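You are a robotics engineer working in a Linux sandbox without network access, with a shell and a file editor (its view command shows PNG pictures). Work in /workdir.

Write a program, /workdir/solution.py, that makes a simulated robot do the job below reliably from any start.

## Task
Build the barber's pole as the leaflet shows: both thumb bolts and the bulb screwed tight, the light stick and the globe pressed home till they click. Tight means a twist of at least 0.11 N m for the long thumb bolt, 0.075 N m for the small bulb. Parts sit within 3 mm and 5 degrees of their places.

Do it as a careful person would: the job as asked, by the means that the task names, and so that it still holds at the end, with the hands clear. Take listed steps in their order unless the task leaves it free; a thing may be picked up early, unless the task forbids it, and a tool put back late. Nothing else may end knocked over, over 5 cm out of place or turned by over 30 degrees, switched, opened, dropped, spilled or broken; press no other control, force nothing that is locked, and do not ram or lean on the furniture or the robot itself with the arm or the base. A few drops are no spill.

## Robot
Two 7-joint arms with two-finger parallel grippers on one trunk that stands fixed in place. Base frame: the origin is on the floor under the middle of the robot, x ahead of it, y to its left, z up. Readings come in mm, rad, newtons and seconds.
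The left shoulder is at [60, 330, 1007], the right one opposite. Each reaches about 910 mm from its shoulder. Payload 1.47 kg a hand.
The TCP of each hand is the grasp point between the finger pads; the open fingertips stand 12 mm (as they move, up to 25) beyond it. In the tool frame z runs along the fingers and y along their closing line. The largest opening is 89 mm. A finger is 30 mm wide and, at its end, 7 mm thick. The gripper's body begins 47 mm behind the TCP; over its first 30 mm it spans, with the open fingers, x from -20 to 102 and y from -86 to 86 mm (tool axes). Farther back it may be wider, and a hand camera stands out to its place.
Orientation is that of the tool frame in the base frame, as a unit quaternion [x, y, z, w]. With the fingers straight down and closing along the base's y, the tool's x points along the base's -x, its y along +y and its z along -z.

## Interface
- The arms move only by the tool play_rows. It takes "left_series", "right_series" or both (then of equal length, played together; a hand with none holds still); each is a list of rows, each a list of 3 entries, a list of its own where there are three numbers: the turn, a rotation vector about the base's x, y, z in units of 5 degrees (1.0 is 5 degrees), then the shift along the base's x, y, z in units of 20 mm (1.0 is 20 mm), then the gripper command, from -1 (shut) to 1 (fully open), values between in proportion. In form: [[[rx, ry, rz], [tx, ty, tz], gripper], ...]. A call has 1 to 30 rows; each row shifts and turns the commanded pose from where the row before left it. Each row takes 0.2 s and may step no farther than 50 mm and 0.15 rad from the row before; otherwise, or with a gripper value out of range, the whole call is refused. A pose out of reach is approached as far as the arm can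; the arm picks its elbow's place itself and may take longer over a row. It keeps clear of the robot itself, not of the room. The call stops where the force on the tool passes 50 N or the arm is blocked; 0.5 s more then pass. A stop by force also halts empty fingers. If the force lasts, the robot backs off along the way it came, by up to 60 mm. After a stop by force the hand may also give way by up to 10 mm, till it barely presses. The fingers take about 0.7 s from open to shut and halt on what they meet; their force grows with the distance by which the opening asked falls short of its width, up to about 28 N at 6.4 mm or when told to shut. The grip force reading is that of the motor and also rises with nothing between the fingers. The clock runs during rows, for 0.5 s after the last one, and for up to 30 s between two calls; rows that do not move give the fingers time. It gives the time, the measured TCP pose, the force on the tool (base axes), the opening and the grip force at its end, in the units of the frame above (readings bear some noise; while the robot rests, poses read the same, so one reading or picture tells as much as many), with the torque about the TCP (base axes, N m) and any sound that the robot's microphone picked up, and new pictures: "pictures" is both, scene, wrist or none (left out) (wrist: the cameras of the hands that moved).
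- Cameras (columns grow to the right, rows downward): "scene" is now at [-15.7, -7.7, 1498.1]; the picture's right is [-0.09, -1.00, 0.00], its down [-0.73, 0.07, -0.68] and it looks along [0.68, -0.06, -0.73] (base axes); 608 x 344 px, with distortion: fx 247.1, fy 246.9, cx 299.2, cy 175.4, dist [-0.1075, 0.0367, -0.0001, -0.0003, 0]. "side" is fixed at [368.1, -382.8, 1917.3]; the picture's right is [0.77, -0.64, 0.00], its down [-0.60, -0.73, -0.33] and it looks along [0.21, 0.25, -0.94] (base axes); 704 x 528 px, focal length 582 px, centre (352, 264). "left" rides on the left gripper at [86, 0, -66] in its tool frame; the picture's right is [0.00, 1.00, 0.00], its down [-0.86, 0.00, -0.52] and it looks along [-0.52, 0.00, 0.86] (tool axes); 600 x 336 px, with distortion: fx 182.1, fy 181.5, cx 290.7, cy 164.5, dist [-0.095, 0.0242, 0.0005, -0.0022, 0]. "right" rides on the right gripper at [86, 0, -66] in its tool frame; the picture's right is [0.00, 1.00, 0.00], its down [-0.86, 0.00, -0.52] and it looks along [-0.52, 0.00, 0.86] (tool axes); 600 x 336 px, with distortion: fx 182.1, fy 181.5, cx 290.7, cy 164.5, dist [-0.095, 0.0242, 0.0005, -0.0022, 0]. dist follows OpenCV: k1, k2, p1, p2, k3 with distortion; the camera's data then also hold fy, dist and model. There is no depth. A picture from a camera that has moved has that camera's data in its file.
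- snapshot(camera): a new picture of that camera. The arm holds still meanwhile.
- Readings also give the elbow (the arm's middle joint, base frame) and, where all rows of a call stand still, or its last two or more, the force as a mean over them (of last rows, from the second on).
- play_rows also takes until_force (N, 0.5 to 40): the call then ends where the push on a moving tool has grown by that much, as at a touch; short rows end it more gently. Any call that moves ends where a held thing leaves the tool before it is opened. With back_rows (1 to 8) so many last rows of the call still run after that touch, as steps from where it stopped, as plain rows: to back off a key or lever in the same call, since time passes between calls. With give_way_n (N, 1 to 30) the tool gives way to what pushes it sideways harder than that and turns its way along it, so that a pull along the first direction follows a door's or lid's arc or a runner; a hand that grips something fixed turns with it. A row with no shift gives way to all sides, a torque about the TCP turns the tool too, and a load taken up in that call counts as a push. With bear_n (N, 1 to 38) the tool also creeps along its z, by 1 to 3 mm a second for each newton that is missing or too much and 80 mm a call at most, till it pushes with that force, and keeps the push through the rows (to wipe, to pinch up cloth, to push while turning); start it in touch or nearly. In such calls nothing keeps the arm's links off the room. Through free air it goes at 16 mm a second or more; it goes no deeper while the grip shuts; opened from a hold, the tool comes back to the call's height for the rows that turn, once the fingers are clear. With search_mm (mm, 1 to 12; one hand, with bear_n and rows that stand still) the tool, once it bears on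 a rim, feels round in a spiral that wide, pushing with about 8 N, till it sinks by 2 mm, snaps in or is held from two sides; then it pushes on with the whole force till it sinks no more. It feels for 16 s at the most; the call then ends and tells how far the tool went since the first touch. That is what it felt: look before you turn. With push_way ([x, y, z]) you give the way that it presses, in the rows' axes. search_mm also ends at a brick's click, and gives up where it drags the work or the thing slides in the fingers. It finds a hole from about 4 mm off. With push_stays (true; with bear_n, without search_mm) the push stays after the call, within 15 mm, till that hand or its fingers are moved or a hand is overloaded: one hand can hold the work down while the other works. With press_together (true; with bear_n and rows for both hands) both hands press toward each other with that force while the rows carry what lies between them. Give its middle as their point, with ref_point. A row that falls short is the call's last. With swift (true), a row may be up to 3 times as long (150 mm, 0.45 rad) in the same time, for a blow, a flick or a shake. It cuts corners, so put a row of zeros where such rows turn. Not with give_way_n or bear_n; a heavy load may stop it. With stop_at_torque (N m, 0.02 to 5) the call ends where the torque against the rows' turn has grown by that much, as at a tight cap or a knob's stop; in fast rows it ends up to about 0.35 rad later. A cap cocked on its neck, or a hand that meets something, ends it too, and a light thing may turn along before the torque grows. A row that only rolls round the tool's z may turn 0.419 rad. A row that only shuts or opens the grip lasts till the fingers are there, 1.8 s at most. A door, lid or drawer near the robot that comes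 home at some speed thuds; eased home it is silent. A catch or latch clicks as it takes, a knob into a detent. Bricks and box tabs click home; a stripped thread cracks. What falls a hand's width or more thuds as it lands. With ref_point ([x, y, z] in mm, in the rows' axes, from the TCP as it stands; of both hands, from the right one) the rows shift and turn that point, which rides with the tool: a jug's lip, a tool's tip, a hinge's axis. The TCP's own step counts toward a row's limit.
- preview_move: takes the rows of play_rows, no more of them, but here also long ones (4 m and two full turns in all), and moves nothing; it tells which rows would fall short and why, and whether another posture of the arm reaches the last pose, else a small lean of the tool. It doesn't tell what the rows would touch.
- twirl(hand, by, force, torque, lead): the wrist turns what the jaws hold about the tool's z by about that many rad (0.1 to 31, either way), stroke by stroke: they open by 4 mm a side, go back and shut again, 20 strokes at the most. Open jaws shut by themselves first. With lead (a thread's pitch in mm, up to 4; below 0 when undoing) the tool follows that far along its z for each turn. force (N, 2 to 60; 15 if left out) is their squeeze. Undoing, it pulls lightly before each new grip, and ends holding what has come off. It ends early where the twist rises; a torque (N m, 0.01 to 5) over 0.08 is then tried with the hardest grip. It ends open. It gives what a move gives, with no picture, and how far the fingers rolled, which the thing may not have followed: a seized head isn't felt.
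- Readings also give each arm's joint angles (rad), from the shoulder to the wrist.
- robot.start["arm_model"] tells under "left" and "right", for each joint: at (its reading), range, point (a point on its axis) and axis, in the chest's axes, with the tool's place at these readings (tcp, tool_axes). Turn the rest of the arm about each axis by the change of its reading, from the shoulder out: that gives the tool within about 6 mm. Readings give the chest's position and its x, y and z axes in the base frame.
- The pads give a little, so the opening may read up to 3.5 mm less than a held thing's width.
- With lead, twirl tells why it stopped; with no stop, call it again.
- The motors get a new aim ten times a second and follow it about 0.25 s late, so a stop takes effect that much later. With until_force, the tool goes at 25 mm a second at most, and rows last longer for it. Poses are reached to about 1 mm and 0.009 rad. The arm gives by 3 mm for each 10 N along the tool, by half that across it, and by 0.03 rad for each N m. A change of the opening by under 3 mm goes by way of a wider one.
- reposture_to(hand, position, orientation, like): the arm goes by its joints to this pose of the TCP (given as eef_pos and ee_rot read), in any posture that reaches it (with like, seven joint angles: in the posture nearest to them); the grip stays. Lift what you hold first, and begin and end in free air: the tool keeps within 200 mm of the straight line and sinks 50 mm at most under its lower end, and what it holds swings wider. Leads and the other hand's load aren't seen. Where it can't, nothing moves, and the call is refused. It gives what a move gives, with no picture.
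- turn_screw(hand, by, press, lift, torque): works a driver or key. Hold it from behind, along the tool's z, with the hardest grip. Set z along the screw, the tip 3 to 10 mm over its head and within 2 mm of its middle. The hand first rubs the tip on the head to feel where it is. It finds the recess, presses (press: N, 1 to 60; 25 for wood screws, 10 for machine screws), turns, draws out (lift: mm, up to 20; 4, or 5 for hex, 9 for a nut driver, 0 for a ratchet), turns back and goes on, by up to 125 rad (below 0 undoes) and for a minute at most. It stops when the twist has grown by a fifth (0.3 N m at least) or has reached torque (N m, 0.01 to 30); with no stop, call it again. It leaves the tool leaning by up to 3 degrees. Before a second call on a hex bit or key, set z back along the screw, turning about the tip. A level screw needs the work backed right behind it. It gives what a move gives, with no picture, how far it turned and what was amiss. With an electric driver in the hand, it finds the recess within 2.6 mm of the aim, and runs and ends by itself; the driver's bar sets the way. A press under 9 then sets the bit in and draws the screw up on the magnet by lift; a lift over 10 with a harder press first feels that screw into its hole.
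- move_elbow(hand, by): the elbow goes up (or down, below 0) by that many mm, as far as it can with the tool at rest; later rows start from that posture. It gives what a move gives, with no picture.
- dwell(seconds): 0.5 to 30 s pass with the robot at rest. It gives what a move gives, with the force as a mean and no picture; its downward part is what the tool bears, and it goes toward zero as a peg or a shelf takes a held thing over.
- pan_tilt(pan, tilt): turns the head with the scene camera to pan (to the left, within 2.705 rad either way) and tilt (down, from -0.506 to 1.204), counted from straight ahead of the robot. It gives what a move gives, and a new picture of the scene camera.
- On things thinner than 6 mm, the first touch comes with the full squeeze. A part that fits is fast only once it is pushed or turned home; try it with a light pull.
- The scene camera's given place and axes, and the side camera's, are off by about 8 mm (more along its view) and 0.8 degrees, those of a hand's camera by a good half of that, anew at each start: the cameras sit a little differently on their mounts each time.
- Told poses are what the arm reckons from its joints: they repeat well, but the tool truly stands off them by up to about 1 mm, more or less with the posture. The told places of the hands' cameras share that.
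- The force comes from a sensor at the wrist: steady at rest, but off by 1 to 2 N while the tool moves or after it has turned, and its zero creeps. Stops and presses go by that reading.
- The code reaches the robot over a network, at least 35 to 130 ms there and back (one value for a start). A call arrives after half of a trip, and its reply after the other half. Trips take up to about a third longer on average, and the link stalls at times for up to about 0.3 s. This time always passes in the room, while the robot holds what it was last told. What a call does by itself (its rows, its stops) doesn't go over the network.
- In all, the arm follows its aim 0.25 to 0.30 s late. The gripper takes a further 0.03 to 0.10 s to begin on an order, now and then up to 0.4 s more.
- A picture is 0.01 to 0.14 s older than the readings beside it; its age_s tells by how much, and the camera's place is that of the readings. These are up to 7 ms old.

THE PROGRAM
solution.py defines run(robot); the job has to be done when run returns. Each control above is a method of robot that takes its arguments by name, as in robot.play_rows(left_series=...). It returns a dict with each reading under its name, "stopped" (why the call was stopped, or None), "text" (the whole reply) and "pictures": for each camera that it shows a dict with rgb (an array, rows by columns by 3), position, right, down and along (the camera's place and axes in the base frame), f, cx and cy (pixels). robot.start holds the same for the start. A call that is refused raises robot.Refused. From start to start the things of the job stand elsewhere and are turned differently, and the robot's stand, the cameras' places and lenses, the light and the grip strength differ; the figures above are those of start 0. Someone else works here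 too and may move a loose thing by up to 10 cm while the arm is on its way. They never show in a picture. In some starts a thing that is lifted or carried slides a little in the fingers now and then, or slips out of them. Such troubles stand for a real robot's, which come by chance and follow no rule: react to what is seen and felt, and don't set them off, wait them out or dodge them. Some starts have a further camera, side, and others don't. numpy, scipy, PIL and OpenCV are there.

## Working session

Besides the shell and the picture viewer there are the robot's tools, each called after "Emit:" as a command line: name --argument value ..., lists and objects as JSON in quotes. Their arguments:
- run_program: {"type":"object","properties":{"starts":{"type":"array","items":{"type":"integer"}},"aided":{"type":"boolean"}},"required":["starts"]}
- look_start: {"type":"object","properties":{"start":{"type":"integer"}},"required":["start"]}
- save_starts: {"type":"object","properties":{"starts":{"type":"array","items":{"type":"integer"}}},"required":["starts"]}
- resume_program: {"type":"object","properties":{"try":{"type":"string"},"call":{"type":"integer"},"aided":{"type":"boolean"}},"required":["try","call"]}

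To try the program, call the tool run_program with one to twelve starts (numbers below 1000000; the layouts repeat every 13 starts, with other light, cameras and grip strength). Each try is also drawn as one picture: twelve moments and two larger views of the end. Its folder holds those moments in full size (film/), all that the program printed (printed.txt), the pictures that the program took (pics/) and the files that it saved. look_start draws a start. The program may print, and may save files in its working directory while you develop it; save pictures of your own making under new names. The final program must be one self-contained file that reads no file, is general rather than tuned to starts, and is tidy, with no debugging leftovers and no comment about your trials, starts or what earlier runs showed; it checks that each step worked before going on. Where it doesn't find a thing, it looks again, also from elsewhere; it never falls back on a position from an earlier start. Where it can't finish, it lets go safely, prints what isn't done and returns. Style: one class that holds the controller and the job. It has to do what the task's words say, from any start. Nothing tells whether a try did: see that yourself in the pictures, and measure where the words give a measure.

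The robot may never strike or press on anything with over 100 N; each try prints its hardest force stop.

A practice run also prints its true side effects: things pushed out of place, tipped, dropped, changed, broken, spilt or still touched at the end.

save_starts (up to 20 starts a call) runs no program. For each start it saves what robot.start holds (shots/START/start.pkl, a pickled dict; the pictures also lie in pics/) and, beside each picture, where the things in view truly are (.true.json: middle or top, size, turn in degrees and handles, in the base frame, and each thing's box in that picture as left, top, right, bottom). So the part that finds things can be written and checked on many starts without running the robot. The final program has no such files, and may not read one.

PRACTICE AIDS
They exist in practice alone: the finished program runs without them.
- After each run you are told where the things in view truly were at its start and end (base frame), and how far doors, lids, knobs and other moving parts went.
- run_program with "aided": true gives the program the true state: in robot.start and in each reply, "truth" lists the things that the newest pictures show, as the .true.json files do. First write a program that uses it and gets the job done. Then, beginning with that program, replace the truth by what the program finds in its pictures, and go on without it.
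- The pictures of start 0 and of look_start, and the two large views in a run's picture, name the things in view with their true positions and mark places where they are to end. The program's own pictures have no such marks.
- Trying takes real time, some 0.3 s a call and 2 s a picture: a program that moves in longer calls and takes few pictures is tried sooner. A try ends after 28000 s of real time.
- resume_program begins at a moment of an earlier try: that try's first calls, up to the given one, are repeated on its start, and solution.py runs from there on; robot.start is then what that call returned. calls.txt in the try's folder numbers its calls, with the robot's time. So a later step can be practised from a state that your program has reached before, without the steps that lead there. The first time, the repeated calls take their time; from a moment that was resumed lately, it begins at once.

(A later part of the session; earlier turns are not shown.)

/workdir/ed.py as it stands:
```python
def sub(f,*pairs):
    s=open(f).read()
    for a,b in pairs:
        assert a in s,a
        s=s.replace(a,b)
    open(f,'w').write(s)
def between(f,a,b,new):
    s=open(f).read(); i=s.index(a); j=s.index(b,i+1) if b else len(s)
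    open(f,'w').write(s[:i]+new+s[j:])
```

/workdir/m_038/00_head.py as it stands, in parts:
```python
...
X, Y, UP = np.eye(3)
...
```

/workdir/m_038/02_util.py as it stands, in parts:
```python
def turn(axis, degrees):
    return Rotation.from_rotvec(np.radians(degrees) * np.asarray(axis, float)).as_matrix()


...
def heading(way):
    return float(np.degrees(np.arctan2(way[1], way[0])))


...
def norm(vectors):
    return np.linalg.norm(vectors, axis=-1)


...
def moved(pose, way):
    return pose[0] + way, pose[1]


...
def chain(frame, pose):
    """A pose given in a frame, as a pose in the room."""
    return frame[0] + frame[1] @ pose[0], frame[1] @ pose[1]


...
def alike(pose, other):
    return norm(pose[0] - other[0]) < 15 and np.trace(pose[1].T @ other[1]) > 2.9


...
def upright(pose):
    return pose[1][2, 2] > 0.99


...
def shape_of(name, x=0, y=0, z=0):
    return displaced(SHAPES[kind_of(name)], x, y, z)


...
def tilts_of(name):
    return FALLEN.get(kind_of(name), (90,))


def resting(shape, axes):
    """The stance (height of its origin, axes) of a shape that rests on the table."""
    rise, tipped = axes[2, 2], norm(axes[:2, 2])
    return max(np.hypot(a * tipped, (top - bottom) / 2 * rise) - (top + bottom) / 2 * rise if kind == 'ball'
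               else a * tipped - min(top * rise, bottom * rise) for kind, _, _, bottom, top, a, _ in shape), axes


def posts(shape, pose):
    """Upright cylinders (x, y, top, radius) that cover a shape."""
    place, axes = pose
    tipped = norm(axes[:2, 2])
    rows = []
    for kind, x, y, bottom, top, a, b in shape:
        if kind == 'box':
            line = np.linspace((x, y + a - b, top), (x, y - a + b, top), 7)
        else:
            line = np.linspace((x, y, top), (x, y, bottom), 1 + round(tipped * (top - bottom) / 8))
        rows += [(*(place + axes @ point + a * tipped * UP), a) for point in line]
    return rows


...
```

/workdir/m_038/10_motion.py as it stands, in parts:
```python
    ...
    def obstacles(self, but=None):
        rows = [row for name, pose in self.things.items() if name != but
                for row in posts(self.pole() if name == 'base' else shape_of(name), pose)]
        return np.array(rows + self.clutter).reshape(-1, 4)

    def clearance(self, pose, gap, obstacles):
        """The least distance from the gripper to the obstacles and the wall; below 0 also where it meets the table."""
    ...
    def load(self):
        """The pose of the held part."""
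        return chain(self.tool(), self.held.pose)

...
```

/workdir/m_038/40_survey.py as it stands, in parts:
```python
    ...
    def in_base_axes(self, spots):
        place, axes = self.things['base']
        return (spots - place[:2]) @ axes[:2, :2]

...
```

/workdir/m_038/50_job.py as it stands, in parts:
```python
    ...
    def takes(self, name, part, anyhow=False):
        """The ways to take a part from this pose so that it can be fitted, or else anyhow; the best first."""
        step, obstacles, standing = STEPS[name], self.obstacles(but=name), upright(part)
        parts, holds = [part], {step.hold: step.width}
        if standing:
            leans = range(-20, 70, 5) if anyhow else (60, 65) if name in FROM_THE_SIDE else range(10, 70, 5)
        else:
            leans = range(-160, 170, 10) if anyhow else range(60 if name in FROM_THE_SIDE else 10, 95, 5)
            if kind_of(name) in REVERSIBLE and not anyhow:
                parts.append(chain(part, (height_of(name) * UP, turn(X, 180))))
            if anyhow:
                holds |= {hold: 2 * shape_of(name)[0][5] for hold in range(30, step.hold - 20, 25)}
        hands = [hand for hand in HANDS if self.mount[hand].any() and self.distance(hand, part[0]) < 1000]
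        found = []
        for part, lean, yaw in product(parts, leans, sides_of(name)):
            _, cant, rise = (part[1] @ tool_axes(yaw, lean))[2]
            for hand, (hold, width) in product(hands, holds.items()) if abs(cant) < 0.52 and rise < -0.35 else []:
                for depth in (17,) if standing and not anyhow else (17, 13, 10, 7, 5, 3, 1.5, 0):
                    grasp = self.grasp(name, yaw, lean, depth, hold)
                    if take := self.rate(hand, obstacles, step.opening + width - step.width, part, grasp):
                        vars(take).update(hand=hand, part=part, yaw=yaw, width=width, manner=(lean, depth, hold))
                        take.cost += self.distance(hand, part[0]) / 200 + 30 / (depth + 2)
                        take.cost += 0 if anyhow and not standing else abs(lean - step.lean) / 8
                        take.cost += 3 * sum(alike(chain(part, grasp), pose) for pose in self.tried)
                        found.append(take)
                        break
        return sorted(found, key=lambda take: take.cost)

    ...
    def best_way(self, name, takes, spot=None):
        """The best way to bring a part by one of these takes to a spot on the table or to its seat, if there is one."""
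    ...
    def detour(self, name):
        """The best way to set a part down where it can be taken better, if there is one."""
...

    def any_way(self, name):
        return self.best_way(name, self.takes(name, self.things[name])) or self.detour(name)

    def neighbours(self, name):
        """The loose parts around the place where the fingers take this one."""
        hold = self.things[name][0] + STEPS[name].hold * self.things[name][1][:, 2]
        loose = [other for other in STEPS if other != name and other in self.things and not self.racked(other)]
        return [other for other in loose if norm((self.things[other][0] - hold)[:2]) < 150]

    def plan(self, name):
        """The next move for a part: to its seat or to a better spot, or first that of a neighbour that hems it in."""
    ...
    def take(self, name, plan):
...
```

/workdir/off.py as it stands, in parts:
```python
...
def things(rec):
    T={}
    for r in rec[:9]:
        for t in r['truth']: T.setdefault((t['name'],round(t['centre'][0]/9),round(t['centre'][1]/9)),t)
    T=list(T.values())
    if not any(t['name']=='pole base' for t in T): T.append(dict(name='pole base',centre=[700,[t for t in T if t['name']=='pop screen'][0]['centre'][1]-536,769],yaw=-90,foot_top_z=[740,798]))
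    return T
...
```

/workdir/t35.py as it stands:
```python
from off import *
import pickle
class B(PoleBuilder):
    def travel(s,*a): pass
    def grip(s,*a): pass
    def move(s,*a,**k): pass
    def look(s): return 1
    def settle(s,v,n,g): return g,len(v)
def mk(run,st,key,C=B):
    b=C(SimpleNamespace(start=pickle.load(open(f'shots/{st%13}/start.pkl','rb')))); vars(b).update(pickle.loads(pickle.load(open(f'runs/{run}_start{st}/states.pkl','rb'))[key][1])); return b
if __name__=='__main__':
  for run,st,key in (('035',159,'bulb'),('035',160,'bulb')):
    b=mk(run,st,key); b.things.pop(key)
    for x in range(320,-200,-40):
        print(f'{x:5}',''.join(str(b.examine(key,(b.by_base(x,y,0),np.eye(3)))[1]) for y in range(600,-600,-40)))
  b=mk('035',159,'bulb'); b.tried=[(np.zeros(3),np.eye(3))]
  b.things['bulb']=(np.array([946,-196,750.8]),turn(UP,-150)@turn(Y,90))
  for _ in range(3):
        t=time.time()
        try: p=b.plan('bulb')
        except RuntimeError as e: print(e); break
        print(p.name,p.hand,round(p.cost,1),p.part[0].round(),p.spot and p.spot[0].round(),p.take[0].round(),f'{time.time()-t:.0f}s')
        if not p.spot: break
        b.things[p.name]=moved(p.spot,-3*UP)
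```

```bash
cd /workdir && cat m/40_survey.py; grep -n "posts(" m/*.py; cat ed.py; cat off.py | head -30; python - <<'E'
import pickle
print(list(pickle.load(open('/workdir/runs/038_start175/states.pkl','rb'))))
E
```

```text
    # ---------------------------------------------------------------- finding things on the table

    @staticmethod
    def chart(views, corners):
        """A map of the table that takes in these corners, to be filled from these views."""
        spans = zip(np.min(corners, 0)[:2], np.max(corners, 0)[:2])
        knots = np.dstack(np.meshgrid(*(np.arange(*span, 4 * CELL) for span in spans)))
        return SimpleNamespace(views=views, corners=corners, layers={}, knots=knots, cells=cv2.resize(knots, None, fx=4, fy=4))

    def flatten(self, chart, view, z):
        """A view as if all of it lay at height z, and how much each cell of that counts."""
        points = np.dstack([chart.knots, np.full(chart.knots.shape[:2], z)])
        sight = self.camera(view)[0] - points
        pixels, steep = (cv2.resize(np.float32(table), None, fx=4, fy=4)
                         for table in (self.project(view, points), (sight[..., 2] / norm(sight)).clip(0) ** 4))
        return sample(view.image, pixels), sample(view.free, pixels) * steep

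    def layer(self, chart, z):
        """The edges on which the views agree at height z."""
        if z not in chart.layers:
            total, weight = 0.0, 0.15
            for view in chart.views:
                image, counts = self.flatten(chart, view, z)
                total, weight = total + grain(image) * counts[..., None], weight + counts[..., None]
            chart.layers[z] = np.float32(total / weight)
        return chart.layers[z]

    def tint(self, views, name, pose):
        """How well the colour at this pose suits the thing, from 0 to 1."""
        tints = TINTS if upright(pose) else FALLEN_TINTS
        if kind_of(name) not in tints:
            return 1.0
        radius, height, *hue, brightness = tints[kind_of(name)]
        circle = np.array([turn(UP, angle) @ X for angle in range(0, 360, 20)])
        spots = pose[0] + (radius * circle + height * UP) @ pose[1].T
        around = pose[0] + (1.7 * max(solid[5] for solid in shape_of(name)) + 15) * circle
        colours = []
        for view in views:
            inner, outer = self.project(view, np.array([[spots], [around]]))
            if sample(view.free, inner).min() > 0.9:
                colours.append(np.log(sample(view.image, inner)[0].mean(0) + 0.03)
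                               - np.log(np.percentile(sample(view.image, outer)[0], 60, axis=0) + 0.03))
        if not colours:
            return 0.0
        red, green, blue = np.median([colour - colour[1] * np.array([1, 0, 1]) for colour in colours], axis=0)
        off = norm((red, blue) - np.outer(np.linspace(0.6, 1.7, 12), hue)).min() / (0.05 + 0.3 * norm(hue))
        return float(np.exp(-0.5 * (off ** 2 + (max(0, abs(green - brightness) - 0.3) / 0.5) ** 2)))

    def right_way_round(self, views, name, pose):
        """Tells the ends of a lying stick or plate apart: both get brighter a little above the foot."""
        if name not in ('stick', 'plate') or upright(pose):
            return True
        half, top = 0.6 * radius_of(name), height_of(name)
        rows = pose[0] + np.array([np.linspace((0, -half, z), (0, half, z), 15) for z in (11, 22, top - 22, top - 11)]) @ pose[1].T
        return sum(sample(view.image, self.project(view, rows)).mean((1, 2)) @ (-1, 1, -1, 1) for view in views) > 0

    def scan(self, chart, name, stances, before=None):
        """Scores and poses of a thing on a chart, best first; what an earlier chart shows too doesn't count."""
        shape = shape_of(name)
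        if name == 'rack':
            shape += [solid for part, spot in RACKED.items() if part not in self.fitted for solid in shape_of(part, *spot)]
        best = np.zeros(chart.cells.shape[:2], np.float32)
        which = np.zeros(best.shape, int)
        for number, (height, axes) in enumerate(stances):
            points, ways = (part @ axes.T for part in outline(shape, 5000 * axes[2], pitch=0.0005))
            points, ways = points[abs(ways[:, 2]) < 0.5], ways[abs(ways[:, 2]) < 0.5]
            spots = (points[:, :2] / CELL).round().astype(int)
            reach = np.abs(spots).max()
            levels = self.table + 5 * ((points[:, 2] + height) / 5).round()
            score = 0.0
            for z in np.unique(levels):
                kernel = np.zeros((2 * reach + 1, 2 * reach + 1, 2), np.float32)
                np.add.at(kernel, tuple(spots[levels == z, ::-1].T + reach), -doubled(ways[levels == z]) / len(points))
                layer = self.layer(chart, z) - (self.layer(before, z) if before else 0)
                score += sum(cv2.filter2D(layer[..., k], -1, kernel[..., k], borderType=cv2.BORDER_CONSTANT) for k in (0, 1))
            which[score > best] = number
            best = np.maximum(best, score)
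        for x, y, top, radius in self.obstacles(but=name):
            if not before or top > self.table + 20:
                best[norm(chart.cells - (x, y)) < radius + (-5 if before else 5)] = 0
        if name != 'base':
            best[self.in_base_axes(chart.cells)[..., 0] < -TABLE_BEFORE_BASE] = 0
        found = []
        for _ in range(8):
            cell = np.unravel_index(best.argmax(), best.shape)
            height, axes = stances[which[cell]]
            place = np.r_[chart.cells[cell], self.table + height]
            views = self.nearest_views(chart, place)
            steps = flat_steps(axes, grid(x=(3, 1.5), y=(3, 1.5), c=(3 * (len(stances) > 1), 1)))
            pose, score = self.search(views, shape, (place, axes), steps)
            if before:
                score -= max(0, self.search(self.nearest_views(before, place), shape, pose, grid())[1])
            found.append((score * (self.tint(views, name, pose) if upright(pose) else 1), pose))
            best[norm(chart.cells - place[:2]) < 25] = 0
        return sorted(found, key=lambda item: -item[0])

    @staticmethod
    def nearest_views(chart, place):
        return sorted(chart.views, key=lambda view: norm(view.told[0] - place))[:6]

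    @staticmethod
    def standing(name, yaw):
        """The stances (height of the foot, axes) of an upright thing whose back is roughly toward yaw."""
        yaws = np.arange(-90, 90, 5) if name in ('base', 'rack', *TURNED) else [0]
        return [(0.0, turn(UP, yaw + more)) for more in yaws]

    @staticmethod
    def lying(name, pitch):
        """The stances of a fallen part, this many degrees apart."""
        return [resting(shape_of(name), turn(UP, yaw) @ turn(Y, tilt)) for tilt in tilts_of(name)
                for yaw in range(0, 1 if tilt == 180 else 180 if kind_of(name) in REVERSIBLE else 360, pitch)]

    def find_clutter(self, chart):
        """Map the leaflet, and other coloured things on the table, such as another job's board, as obstacles."""
        total, weight = 0.0, 0.05
        for view in chart.views:
            image, counts = self.flatten(chart, view, self.table + 10)
            warmth = np.log((image[..., 0] + 0.05) / (image[..., 2] + 0.05))
            if (counts > 0.3).any():
                total, weight = total + counts * (warmth - np.median(warmth[counts > 0.3]) > 0.2), weight + counts
        warm = np.float32(total / weight > 0.3)
        warm[self.in_base_axes(chart.cells)[..., 0] > 90] = 0
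        for x, y, _, radius in self.obstacles():
            warm[norm(chart.cells - (x, y)) < radius + 30] = 0
        warm = cv2.dilate(cv2.blur(warm, (41, 41)), np.ones((9, 9))) > 0.55
        self.clutter = [(x, y, self.table + 170, 20) for x, y in chart.cells[::8, ::8][warm[::8, ::8]]]
        stances = [(0.0, self.things['base'][1] @ turn(UP, yaw) @ turn(Y, -60)) for yaw in range(-36, 37, 2)]
        place, axes = self.scan(chart, 'leaflet', stances)[0][1]
        self.clutter += [(*(place + axes @ (x, y, -10)), 22) for x in range(80, 340, 48) for y in range(-195, 200, 39)]

    def in_base_axes(self, spots):
        place, axes = self.things['base']
        return (spots - place[:2]) @ axes[:2, :2]

    def by_base(self, *offset):
        place, axes = self.things['base']
        return place + axes @ offset

    def find_base(self):
        for rise, yaw in ((0, 0), (80, -35), (80, 35)):
            found = []
            for self.hand in HANDS:
                ahead = self.arms[self.hand].shoulder + PARKED + rise * UP
                self.rise(self.table + 215)
                self.shift((ahead - self.tool()[0]) * (0.7, 0.3, 0))
                self.rise(self.table + 320)
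                self.grip(FULLY_OPEN)
                self.swing_to((ahead, tool_axes(yaw, 25)))
                chart = self.chart([self.look()], self.tool()[0] + [(-300, -500, 0), (450, 500, 0)])
                found.append(self.scan(chart, 'base', self.standing('base', 0))[0])
            score, pose = max(found, key=lambda item: item[0])
            if score > 0.21:
                self.things['base'] = pose
                views = self.look_from(pose[0] + (-80, 0, 370)) + self.look_from(pose[0] + (0, 0, 370))
                chart = self.chart(views, [pose[0] - 120, pose[0] + 120])
                score, self.things['base'] = self.scan(chart, 'base', self.standing('base', 0))[0] if views else (0, pose)
                if score > 0.15:
                    return
        raise RuntimeError('the base is not to be seen')

    def survey(self, height=360, ahead=0):
        """A chart of the table around the base."""
        spots = [(0, -330), (-130, -280), (-10, -150), (-130, -80), (-130, 80), (-10, 150), (-130, 280), (0, 380)]
        eyes = [self.by_base(x + ahead, y, height) for x, y in spots]
        eyes.sort(key=lambda eye: self.nearest_hand(eye) != self.hand)
        views = [view for eye in eyes for view in self.look_from(eye)]
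        corners = [self.by_base(x, y, 0) for x in (-230, 300) for y in (-560, 660)]
        return self.chart(views, self.first_chart.corners if self.first_chart else corners)

    def map_rack(self, pose):
        self.things['rack'] = pose
        for name in RACKED.keys() - self.fitted.keys():
            self.things[name] = chain(pose, (np.array(RACKED[name]), np.eye(3)))

    def find_everything(self):
        """Find the base, learn from it how the cameras sit, and map the parts."""
        self.find_base()
        hands = [hand for hand in HANDS if self.distance(hand, self.things['base'][0]) < 820]
        views = {}
        for hand in sorted(hands, key=lambda hand: hand != self.hand):
            views[hand] = [view for roll in (-70, 0, 70)
                           for view in self.look_from(self.by_base(-20, 0, 320), hand, roll=roll, lean=22)]
            views[hand] += self.look_from(self.by_base(0, 0, 330), hand, lean=50)
            self.things['base'] = self.fit_mount(hand, views[hand], self.things['base'], 1.0)
        for height, ahead in ((360, 0), (420, 50), (340, -40)):
            chart = self.survey(height, ahead)
            self.first_chart = self.first_chart or chart
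            for name in [name for name in TINTS if name not in self.things]:
                score, pose = self.scan(chart, name, self.standing(name, heading(self.things['base'][1][:, 0])))[0]
                if score > 0.28:
                    self.things[name] = pose
                if name == 'rack':
                    self.find_clutter(chart)
            if len(self.things) == len(TINTS):
                break
        else:
            raise RuntimeError('not to be seen: ' + ', '.join(name for name in TINTS if name not in self.things))
        self.map_rack(self.things['rack'])
        for hand in sorted(hands, key=lambda hand: hand != self.hand):
            for yaw, lean in ((-45, 31), (45, 31), (0, 31), (0, 55)):
                views[hand] += (self.look_from(self.by_base(0, 0, 210), hand, yaw, lean=lean)
                                or self.look_from(self.by_base(0, 0, 260), hand, yaw, lean=lean))
            self.things['base'] = self.fit_mount(hand, views[hand], self.things['base'], 5.0)
        self.table = self.things['base'][0][2]
m/02_util.py:107:def posts(shape, pose):
m/10_motion.py:103:                for row in posts(self.pole() if name == 'base' else shape_of(name), pose)]
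m/50_job.py:102:        over, pole = chain(mouth, grasp), np.array(posts(self.pole(), self.things['base']))
m/50_job.py:179:            own = np.array(posts(shape_of(name), spot))
def sub(f,*pairs):
    s=open(f).read()
    for a,b in pairs:
        assert a in s,a
        s=s.replace(a,b)
    open(f,'w').write(s)
def between(f,a,b,new):
    s=open(f).read(); i=s.index(a); j=s.index(b,i+1) if b else len(s)
    open(f,'w').write(s[:i]+new+s[j:])
import glob,time,sys
from rv import *
exec(compile(''.join(open(f).read() for f in sorted(glob.glob('m/*.py'))),'main','exec'))
np.set_printoptions(precision=2,suppress=True,linewidth=200)
def blank():
    b=PoleBuilder.__new__(PoleBuilder); b.mount={h:np.zeros(6) for h in HANDS}; return b
def mkview(b,r,margin=3):
    v=b.prepare(r['hand'],r['pic'],r['pose'],r['gap']); v.rgb=r['pic']['rgb'].astype('float32'); v.label=r['label']; v.tool=r['pose']; return v
def things(rec):
    T={}
    for r in rec[:9]:
        for t in r['truth']: T.setdefault((t['name'],round(t['centre'][0]/9),round(t['centre'][1]/9)),t)
    T=list(T.values())
    if not any(t['name']=='pole base' for t in T): T.append(dict(name='pole base',centre=[700,[t for t in T if t['name']=='pop screen'][0]['centre'][1]-536,769],yaw=-90,foot_top_z=[740,798]))
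    return T
def tpose(t): return np.r_[t['centre'][:2],t['foot_top_z'][0]].astype(float),turn(UP,t['yaw']+90)
def draw(b,v,shape,pose,n=360,behind=(),rad=None,text=''):
    P,_,_=b.visible(v,shape,pose,behind); u=b.project(v,pose[0]+P@pose[1].T) if len(P) else np.array([[300.,168]]); c=(u.min(0)+u.max(0))/2; rad=rad or int(np.ptp(u,axis=0).max()/2+10)
    i=cv2.getRectSubPix(v.rgb[:,:,::-1].copy(),(2*rad,2*rad),tuple(map(float,c))); i=cv2.resize((255*(i.clip(0,255)/255.)**.75).astype('uint8'),(n,n),interpolation=cv2.INTER_CUBIC)
    for q in (u-c)*n/2/rad+(n-1)/2: cv2.circle(i,tuple((q*16).round().astype(int)),14,(0,255,0),-1,cv2.LINE_AA,4)
    cv2.putText(i,text,(3,12),0,.42,(0,255,255))
    return i
def rims(items,shape,behind=()):
    """items: (b,view,pose)"""
    G={}
    for b,v,pose in items:
        P,U,N,W=b.edge_marks(v,shape,pose,behind)
        if not len(P): continue
        eye=(b.camera(v)[0]-pose[0])@pose[1]; f=lambda Q:b.project(v,pose[0]+Q@pose[1].T)
        for i,s in enumerate(shape):
['x', 'ring', 'stick', 'drum', 'bush', 'tube', 'collar', 'pillar 1', 'pillar 2', 'crown', 'bolt 1', 'bolt 2', 'screw bolt 1', 'screw bolt 2', 'bulb', 'screw bulb', 'globe', 'plate']
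```

```bash
cd /workdir && cat > t40.py <<'E'
from t35 import *
def show(b,name,n=5):
    b.tried=[(np.zeros(3),np.eye(3))]
    for _ in range(n):
        t=time.time()
        try: p=b.plan(name)
        except RuntimeError as e: print(e); break
        g=chain(p.part,p.take)
        print(p.name,p.hand,round(p.cost,1),'tcp',g[0].round(),'z',g[1][:,2],'hold',p.take[0].round(),'spot',p.spot and p.spot[0].round(),'room',round(b.clearance(g,28,b.obstacles(but=p.name)),1),f'{time.time()-t:.0f}s')
        b.tried.append(g)
if __name__=='__main__':
    b=mk('038',175,'pillar 2'); print(b.things['rack'],b.things['base'][0])
    a=turn(UP,-8)@turn(Y,90)
    b.things['pillar 2']=(np.array([738,-462,746.5])-71*a[:,2],a)
    show(b,'pillar 2')
E
python t40.py
python - <<'E'
from ed import *
sub('m/02_util.py',("""            line = np.linspace((x, y + a - b, top), (x, y - a + b, top), 7)
""","""            line = np.linspace((x, y + a - b, top), (x, y - a + b, top), 7)
            corners = product((-1, 1), (-1, 1), a / np.array([2, 4, 10])) if a > 10 else ()
            rows += [(*(place + axes @ (x + u * (a - r), y + v * (b - r), top)), r) for u, v, r in corners]
"""))
sub('m/50_job.py',("""        return self.best_way(name, self.takes(name, self.things[name])) or self.detour(name)
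""","""        \"\"\"The way straight to the seat; a detour where there is none, or where it keeps failing on a fallen part.\"\"\"
        way = self.best_way(name, self.takes(name, self.things[name]))
        if way and (upright(way.part) or sum(norm(chain(way.part, way.take)[0] - place) < 15 for place, _ in self.tried) < 2):
            return way
        return self.detour(name) or way
"""))
E
python t40.py
```

```text
(array([ 613.89, -367.22,  740.  ]), array([[ 1.,  0.,  0.],
       [-0.,  1.,  0.],
       [ 0.,  0.,  1.]])) [698.88 -89.91 740.03]
pillar 2 right 29.6 tcp [ 676. -453.  766.] z [ 0. -0. -1.] hold [-20.   0. 134.] spot None room 2.1 1s
pillar 2 right 32.6 tcp [ 676. -453.  766.] z [ 0. -0. -1.] hold [-20.   0. 134.] spot None room 2.1 1s
pillar 2 right 35.6 tcp [ 676. -453.  766.] z [ 0. -0. -1.] hold [-20.   0. 134.] spot None room 2.1 1s
pillar 2 right 38.6 tcp [ 676. -453.  766.] z [ 0. -0. -1.] hold [-20.   0. 134.] spot None room 2.1 1s
pillar 2 right 41.6 tcp [ 676. -453.  766.] z [ 0. -0. -1.] hold [-20.   0. 134.] spot None room 2.1 1s
(array([ 613.89, -367.22,  740.  ]), array([[ 1.,  0.,  0.],
       [-0.,  1.,  0.],
       [ 0.,  0.,  1.]])) [698.88 -89.91 740.03]
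pillar 2 right 48.4 tcp [ 675. -458.  771.] z [ 0.02  0.17 -0.98] hold [-25.   4. 134.] spot None room 0.9 1s
pillar 2 right 51.4 tcp [ 675. -458.  771.] z [ 0.02  0.17 -0.98] hold [-25.   4. 134.] spot None room 0.9 1s
pillar 2 right 32.0 tcp [ 754. -464.  766.] z [ 0. -0. -1.] hold [-20.   0.  55.] spot [606. 115. 750.] room 44.6 10s
pillar 2 right 32.0 tcp [ 729. -461.  766.] z [ 0. -0. -1.] hold [-20.   0.  80.] spot [606. 115. 750.] room 43.5 9s
pillar 2 right 32.0 tcp [ 704. -457.  766.] z [ 0. -0. -1.] hold [-20.   0. 105.] spot [606. 115. 750.] room 24.5 10s
```

```bash
cd /workdir && python - <<'E'
from ed import *
between('m/50_job.py','    def any_way(','    def neighbours(','''    def any_way(self, name):
        """The way straight to the seat, or a detour where there is none or where that is easier for a fallen part."""
        way = self.best_way(name, self.takes(name, self.things[name]))
        if way and (upright(way.part) or way.cost < 35):
            return way
        return min(filter(None, (way, self.detour(name))), key=lambda way: way.cost + 5 * bool(way.spot), default=None)

''')
sub('m/50_job.py',("take.cost += 3 * sum(alike(","take.cost += (3 if standing else 7) * sum(alike("))
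E
python t40.py
cat > t41.py <<'E'
from t35 import *
rng=np.random.default_rng(int(sys.argv[1]))
for k in range(28):
    st=int(rng.choice([174,175,177,178,179])); name=str(rng.choice(['stick','drum','tube','pillar 2','bolt 1','bulb','plate','globe']))
    try: b=mk('038',st,name)
    except Exception as e: continue
    b.tried=[(np.zeros(3),np.eye(3))]
    while True:
        h,a=resting(shape_of(name),turn(UP,rng.uniform(0,360))@turn(Y,tilts_of(name)[0]))
        c=b.things[name][0]+rng.uniform(0,1)*(b.things['base'][0]-b.things[name][0])+rng.normal(0,60,3)
        pose=(np.r_[c[:2],b.table+h],a); own=np.array(posts(shape_of(name),pose)); o=b.obstacles(but=name)
        if (cdist(own[:,:2],o[:,:2])-own[:,3:]-o[:,3]).min()>0 and b.in_base_axes(own[:,:2])[:,0].min()>-190: break
    b.things[name]=pose
    w=b.best_way(name,b.takes(name,pose)); d=b.detour(name) if not w or w.cost>35 else None
    print(st,name,pose[0].round(),round(heading(a[:,2])),w and round(w.cost),d and round(d.cost),flush=True)
E
(timeout 400 python t41.py 1 > /tmp/a1 & timeout 400 python t41.py 2 > /tmp/a2; wait); cat /tmp/a1 /tmp/a2 | sort -k2,2
```

```text
(array([ 613.89, -367.22,  740.  ]), array([[ 1.,  0.,  0.],
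       [-0.,  1.,  0.],
       [ 0.,  0.,  1.]])) [698.88 -89.91 740.03]
pillar 2 right 31.0 tcp [ 697. -456.  766.] z [ 0.  0. -1.] hold [-20.   0.  30.] spot [606. 115. 750.] room 17.9 15s
pillar 2 right 31.0 tcp [ 722. -460.  766.] z [ 0.  0. -1.] hold [-20.   0.  55.] spot [606. 115. 750.] room 41.9 15s
pillar 2 right 31.0 tcp [ 747. -463.  766.] z [ 0.  0. -1.] hold [-20.   0.  80.] spot [606. 115. 750.] room 50.0 14s
pillar 2 right 31.0 tcp [ 697. -456.  766.] z [-0. -0. -1.] hold [-20.   0.  30.] spot [606. 115. 750.] room 17.9 14s
pillar 2 right 31.0 tcp [ 722. -460.  766.] z [-0. -0. -1.] hold [-20.   0.  55.] spot [606. 115. 750.] room 41.9 16s
177 bolt 1 [ 714. -176.  743.] -62 25 None
177 bolt 1 [ 722. -223.  743.] -7 None 28
178 bolt 1 [ 777. -141.  743.] 88 None None
179 bolt 1 [ 901. -300.  743.] 88 None None
179 bolt 1 [766. -11. 743.] 53 None 53
177 bulb [ 609. -168.  750.] 36 None 27
177 bulb [ 743. -381.  750.] -40 24 None
177 bulb [ 776. -302.  750.] -70 24 None
179 bulb [ 604. -398.  751.] -124 16 None
179 bulb [ 641. -418.  751.] -17 17 None
175 drum [646.  66. 759.] -114 16 None
177 drum [804. 116. 758.] -87 22 None
178 drum [628. 115. 759.] 8 12 None
179 drum [628. 133. 759.] 172 11 None
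179 drum [697. 311. 759.] -10 16 None
179 drum [725. 282. 759.] -172 12 None
177 globe [ 563. -235.  762.] 115 14 None
177 globe [ 575. -157.  762.] 180 9 None
177 globe [ 594. -114.  762.] 94 21 None
177 globe [604. -35. 762.] -95 31 None
178 globe [ 718. -488.  763.] -35 16 None
178 globe [ 721. -446.  763.] -139 13 None
178 globe [ 768. -385.  763.] 39 21 None
179 globe [ 559. -416.  762.] 83 14 None
179 globe [ 588. -175.  762.] -175 9 None
175 pillar 2 [ 625. -136.  747.] -123 32 None
175 pillar 2 [ 736. -218.  747.] -101 22 None
175 pillar 2 [ 754. -347.  747.] 122 25 None
175 pillar 2 [ 760. -248.  747.] 28 28 None
177 pillar 2 [ 781. -216.  746.] -9 None 35
178 pillar 2 [693. -63. 747.] -148 22 None
179 pillar 2 [ 819. -191.  746.] -86 None None
179 pillar 2 [ 827. -225.  746.] -96 31 None
179 pillar 2 [788.  23. 746.] -30 None None
175 plate [ 552. -298.  742.] 145 22 None
175 plate [ 592. -217.  742.] 158 20 None
175 plate [ 608. -129.  742.] 148 21 None
177 plate [ 564. -166.  741.] 69 20 None
177 plate [ 642. -123.  741.] -128 24 None
178 plate [ 731. -105.  742.] 6 None None
179 plate [715. -56. 741.] -13 None None
177 stick [ 600. -398.  747.] -96 17 None
177 stick [ 758. -226.  747.] -19 None 32
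178 stick [ 837. -258.  747.] 85 None None
178 stick [579.  36. 747.] -119 18 None
178 stick [799. -69. 747.] 95 None None
178 tube [558. 142. 765.] 78 15 None
178 tube [676. 152. 765.] -133 14 None
179 tube [612. 341. 764.] 68 17 None
179 tube [624. 270. 764.] -16 13 None
179 tube [663. 326. 764.] 146 14 None
```

```bash
cd /workdir && cat > t42.py <<'E'
from t35 import *
cases=[(178,'bolt 1',777,-141,88),(179,'bolt 1',901,-300,88),(179,'pillar 2',819,-191,-86),(179,'pillar 2',788,23,-30),(178,'plate',731,-105,6),(179,'plate',715,-56,-13),(178,'stick',837,-258,85),(178,'stick',799,-69,95)]
ims=[]
for st,name,x,y,yaw in cases[int(sys.argv[1])::2]:
    b=mk('038',st,name); b.tried=[(np.zeros(3),np.eye(3))]
    h,a=resting(shape_of(name),turn(UP,yaw)@turn(Y,tilts_of(name)[0]))
    b.things[name]=(np.r_[x,y,b.table+h],a)
    im=np.full((450,800,3),255,'uint8')
    P=lambda x,y:(int(300-y),int(980-x))
    for o in sorted(b.obstacles(but=name),key=lambda o:o[2]): cv2.circle(im,P(*o[:2]),int(o[3]),[int(230-min(200,o[2]-740))]*3,-1)
    for o in posts(shape_of(name),b.things[name]): cv2.circle(im,P(*o[:2]),int(o[3]),(0,0,255),-1)
    ims.append(im)
    tk=b.takes(name,b.things[name],True)
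    print(st,name,x,y,yaw,'takes',len(tk),sum(t.reached() for t in tk))
    for _ in range(4):
        t=time.time()
        try: p=b.plan(name)
        except RuntimeError as e: print('  ',e); break
        print('  ',p.name,p.hand,round(p.cost),p.spot and p.spot[0].round(),f'{time.time()-t:.0f}s',flush=True)
        if not p.spot: break
        b.things[p.name]=moved(p.spot,-3*UP)
cv2.imwrite(f'/tmp/c{sys.argv[1]}.png',np.vstack(ims))
E
(timeout 500 python t42.py 0 > /tmp/a1 & timeout 500 python t42.py 1 > /tmp/a2; wait); cat /tmp/a1 /tmp/a2; python -c "
import cv2,numpy as np
cv2.imwrite('v/a.png',cv2.resize(np.hstack([cv2.imread(f'/tmp/c{i}.png') for i in (0,1)]),None,fx=.6,fy=.6,interpolation=cv2.INTER_AREA))"
```

```text
178 bolt 1 777 -141 88 takes 42 0
   there is no way to take the bolt 1
179 pillar 2 819 -191 -86 takes 98 0
   there is no way to take the pillar 2
178 plate 731 -105 6 takes 4 0
   there is no way to take the plate
178 stick 837 -258 85 takes 175 0
   there is no way to take the stick
179 bolt 1 901 -300 88 takes 97 0
   there is no way to take the bolt 1
179 pillar 2 788 23 -30 takes 106 0
   there is no way to take the pillar 2
179 plate 715 -56 -13 takes 0 0
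   there is no way to take the plate
178 stick 799 -69 95 takes 20 0
   there is no way to take the stick
```

View /workdir/v/a.png

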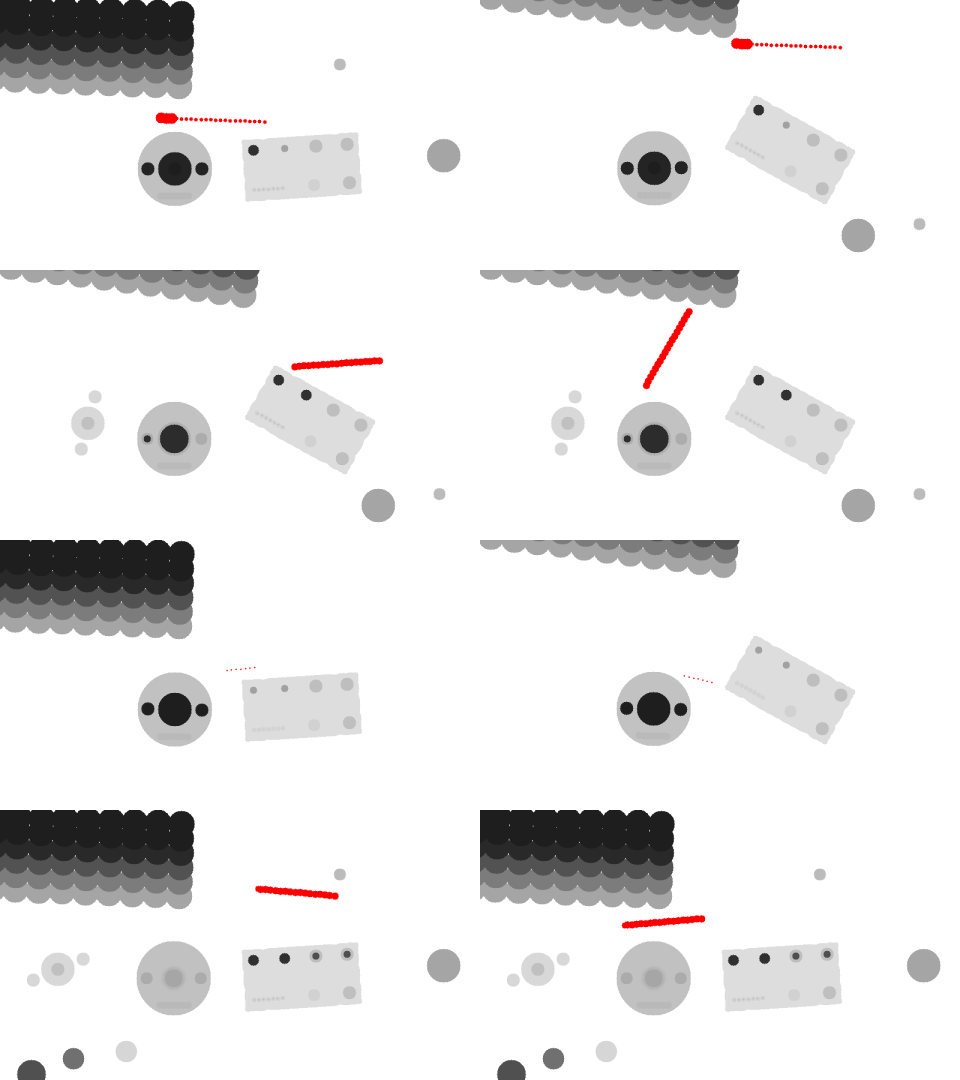

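```bash
cd /workdir && cat m/*.py dev.py > solution.py && python -c "import solution"
```

```text
(no output)
```

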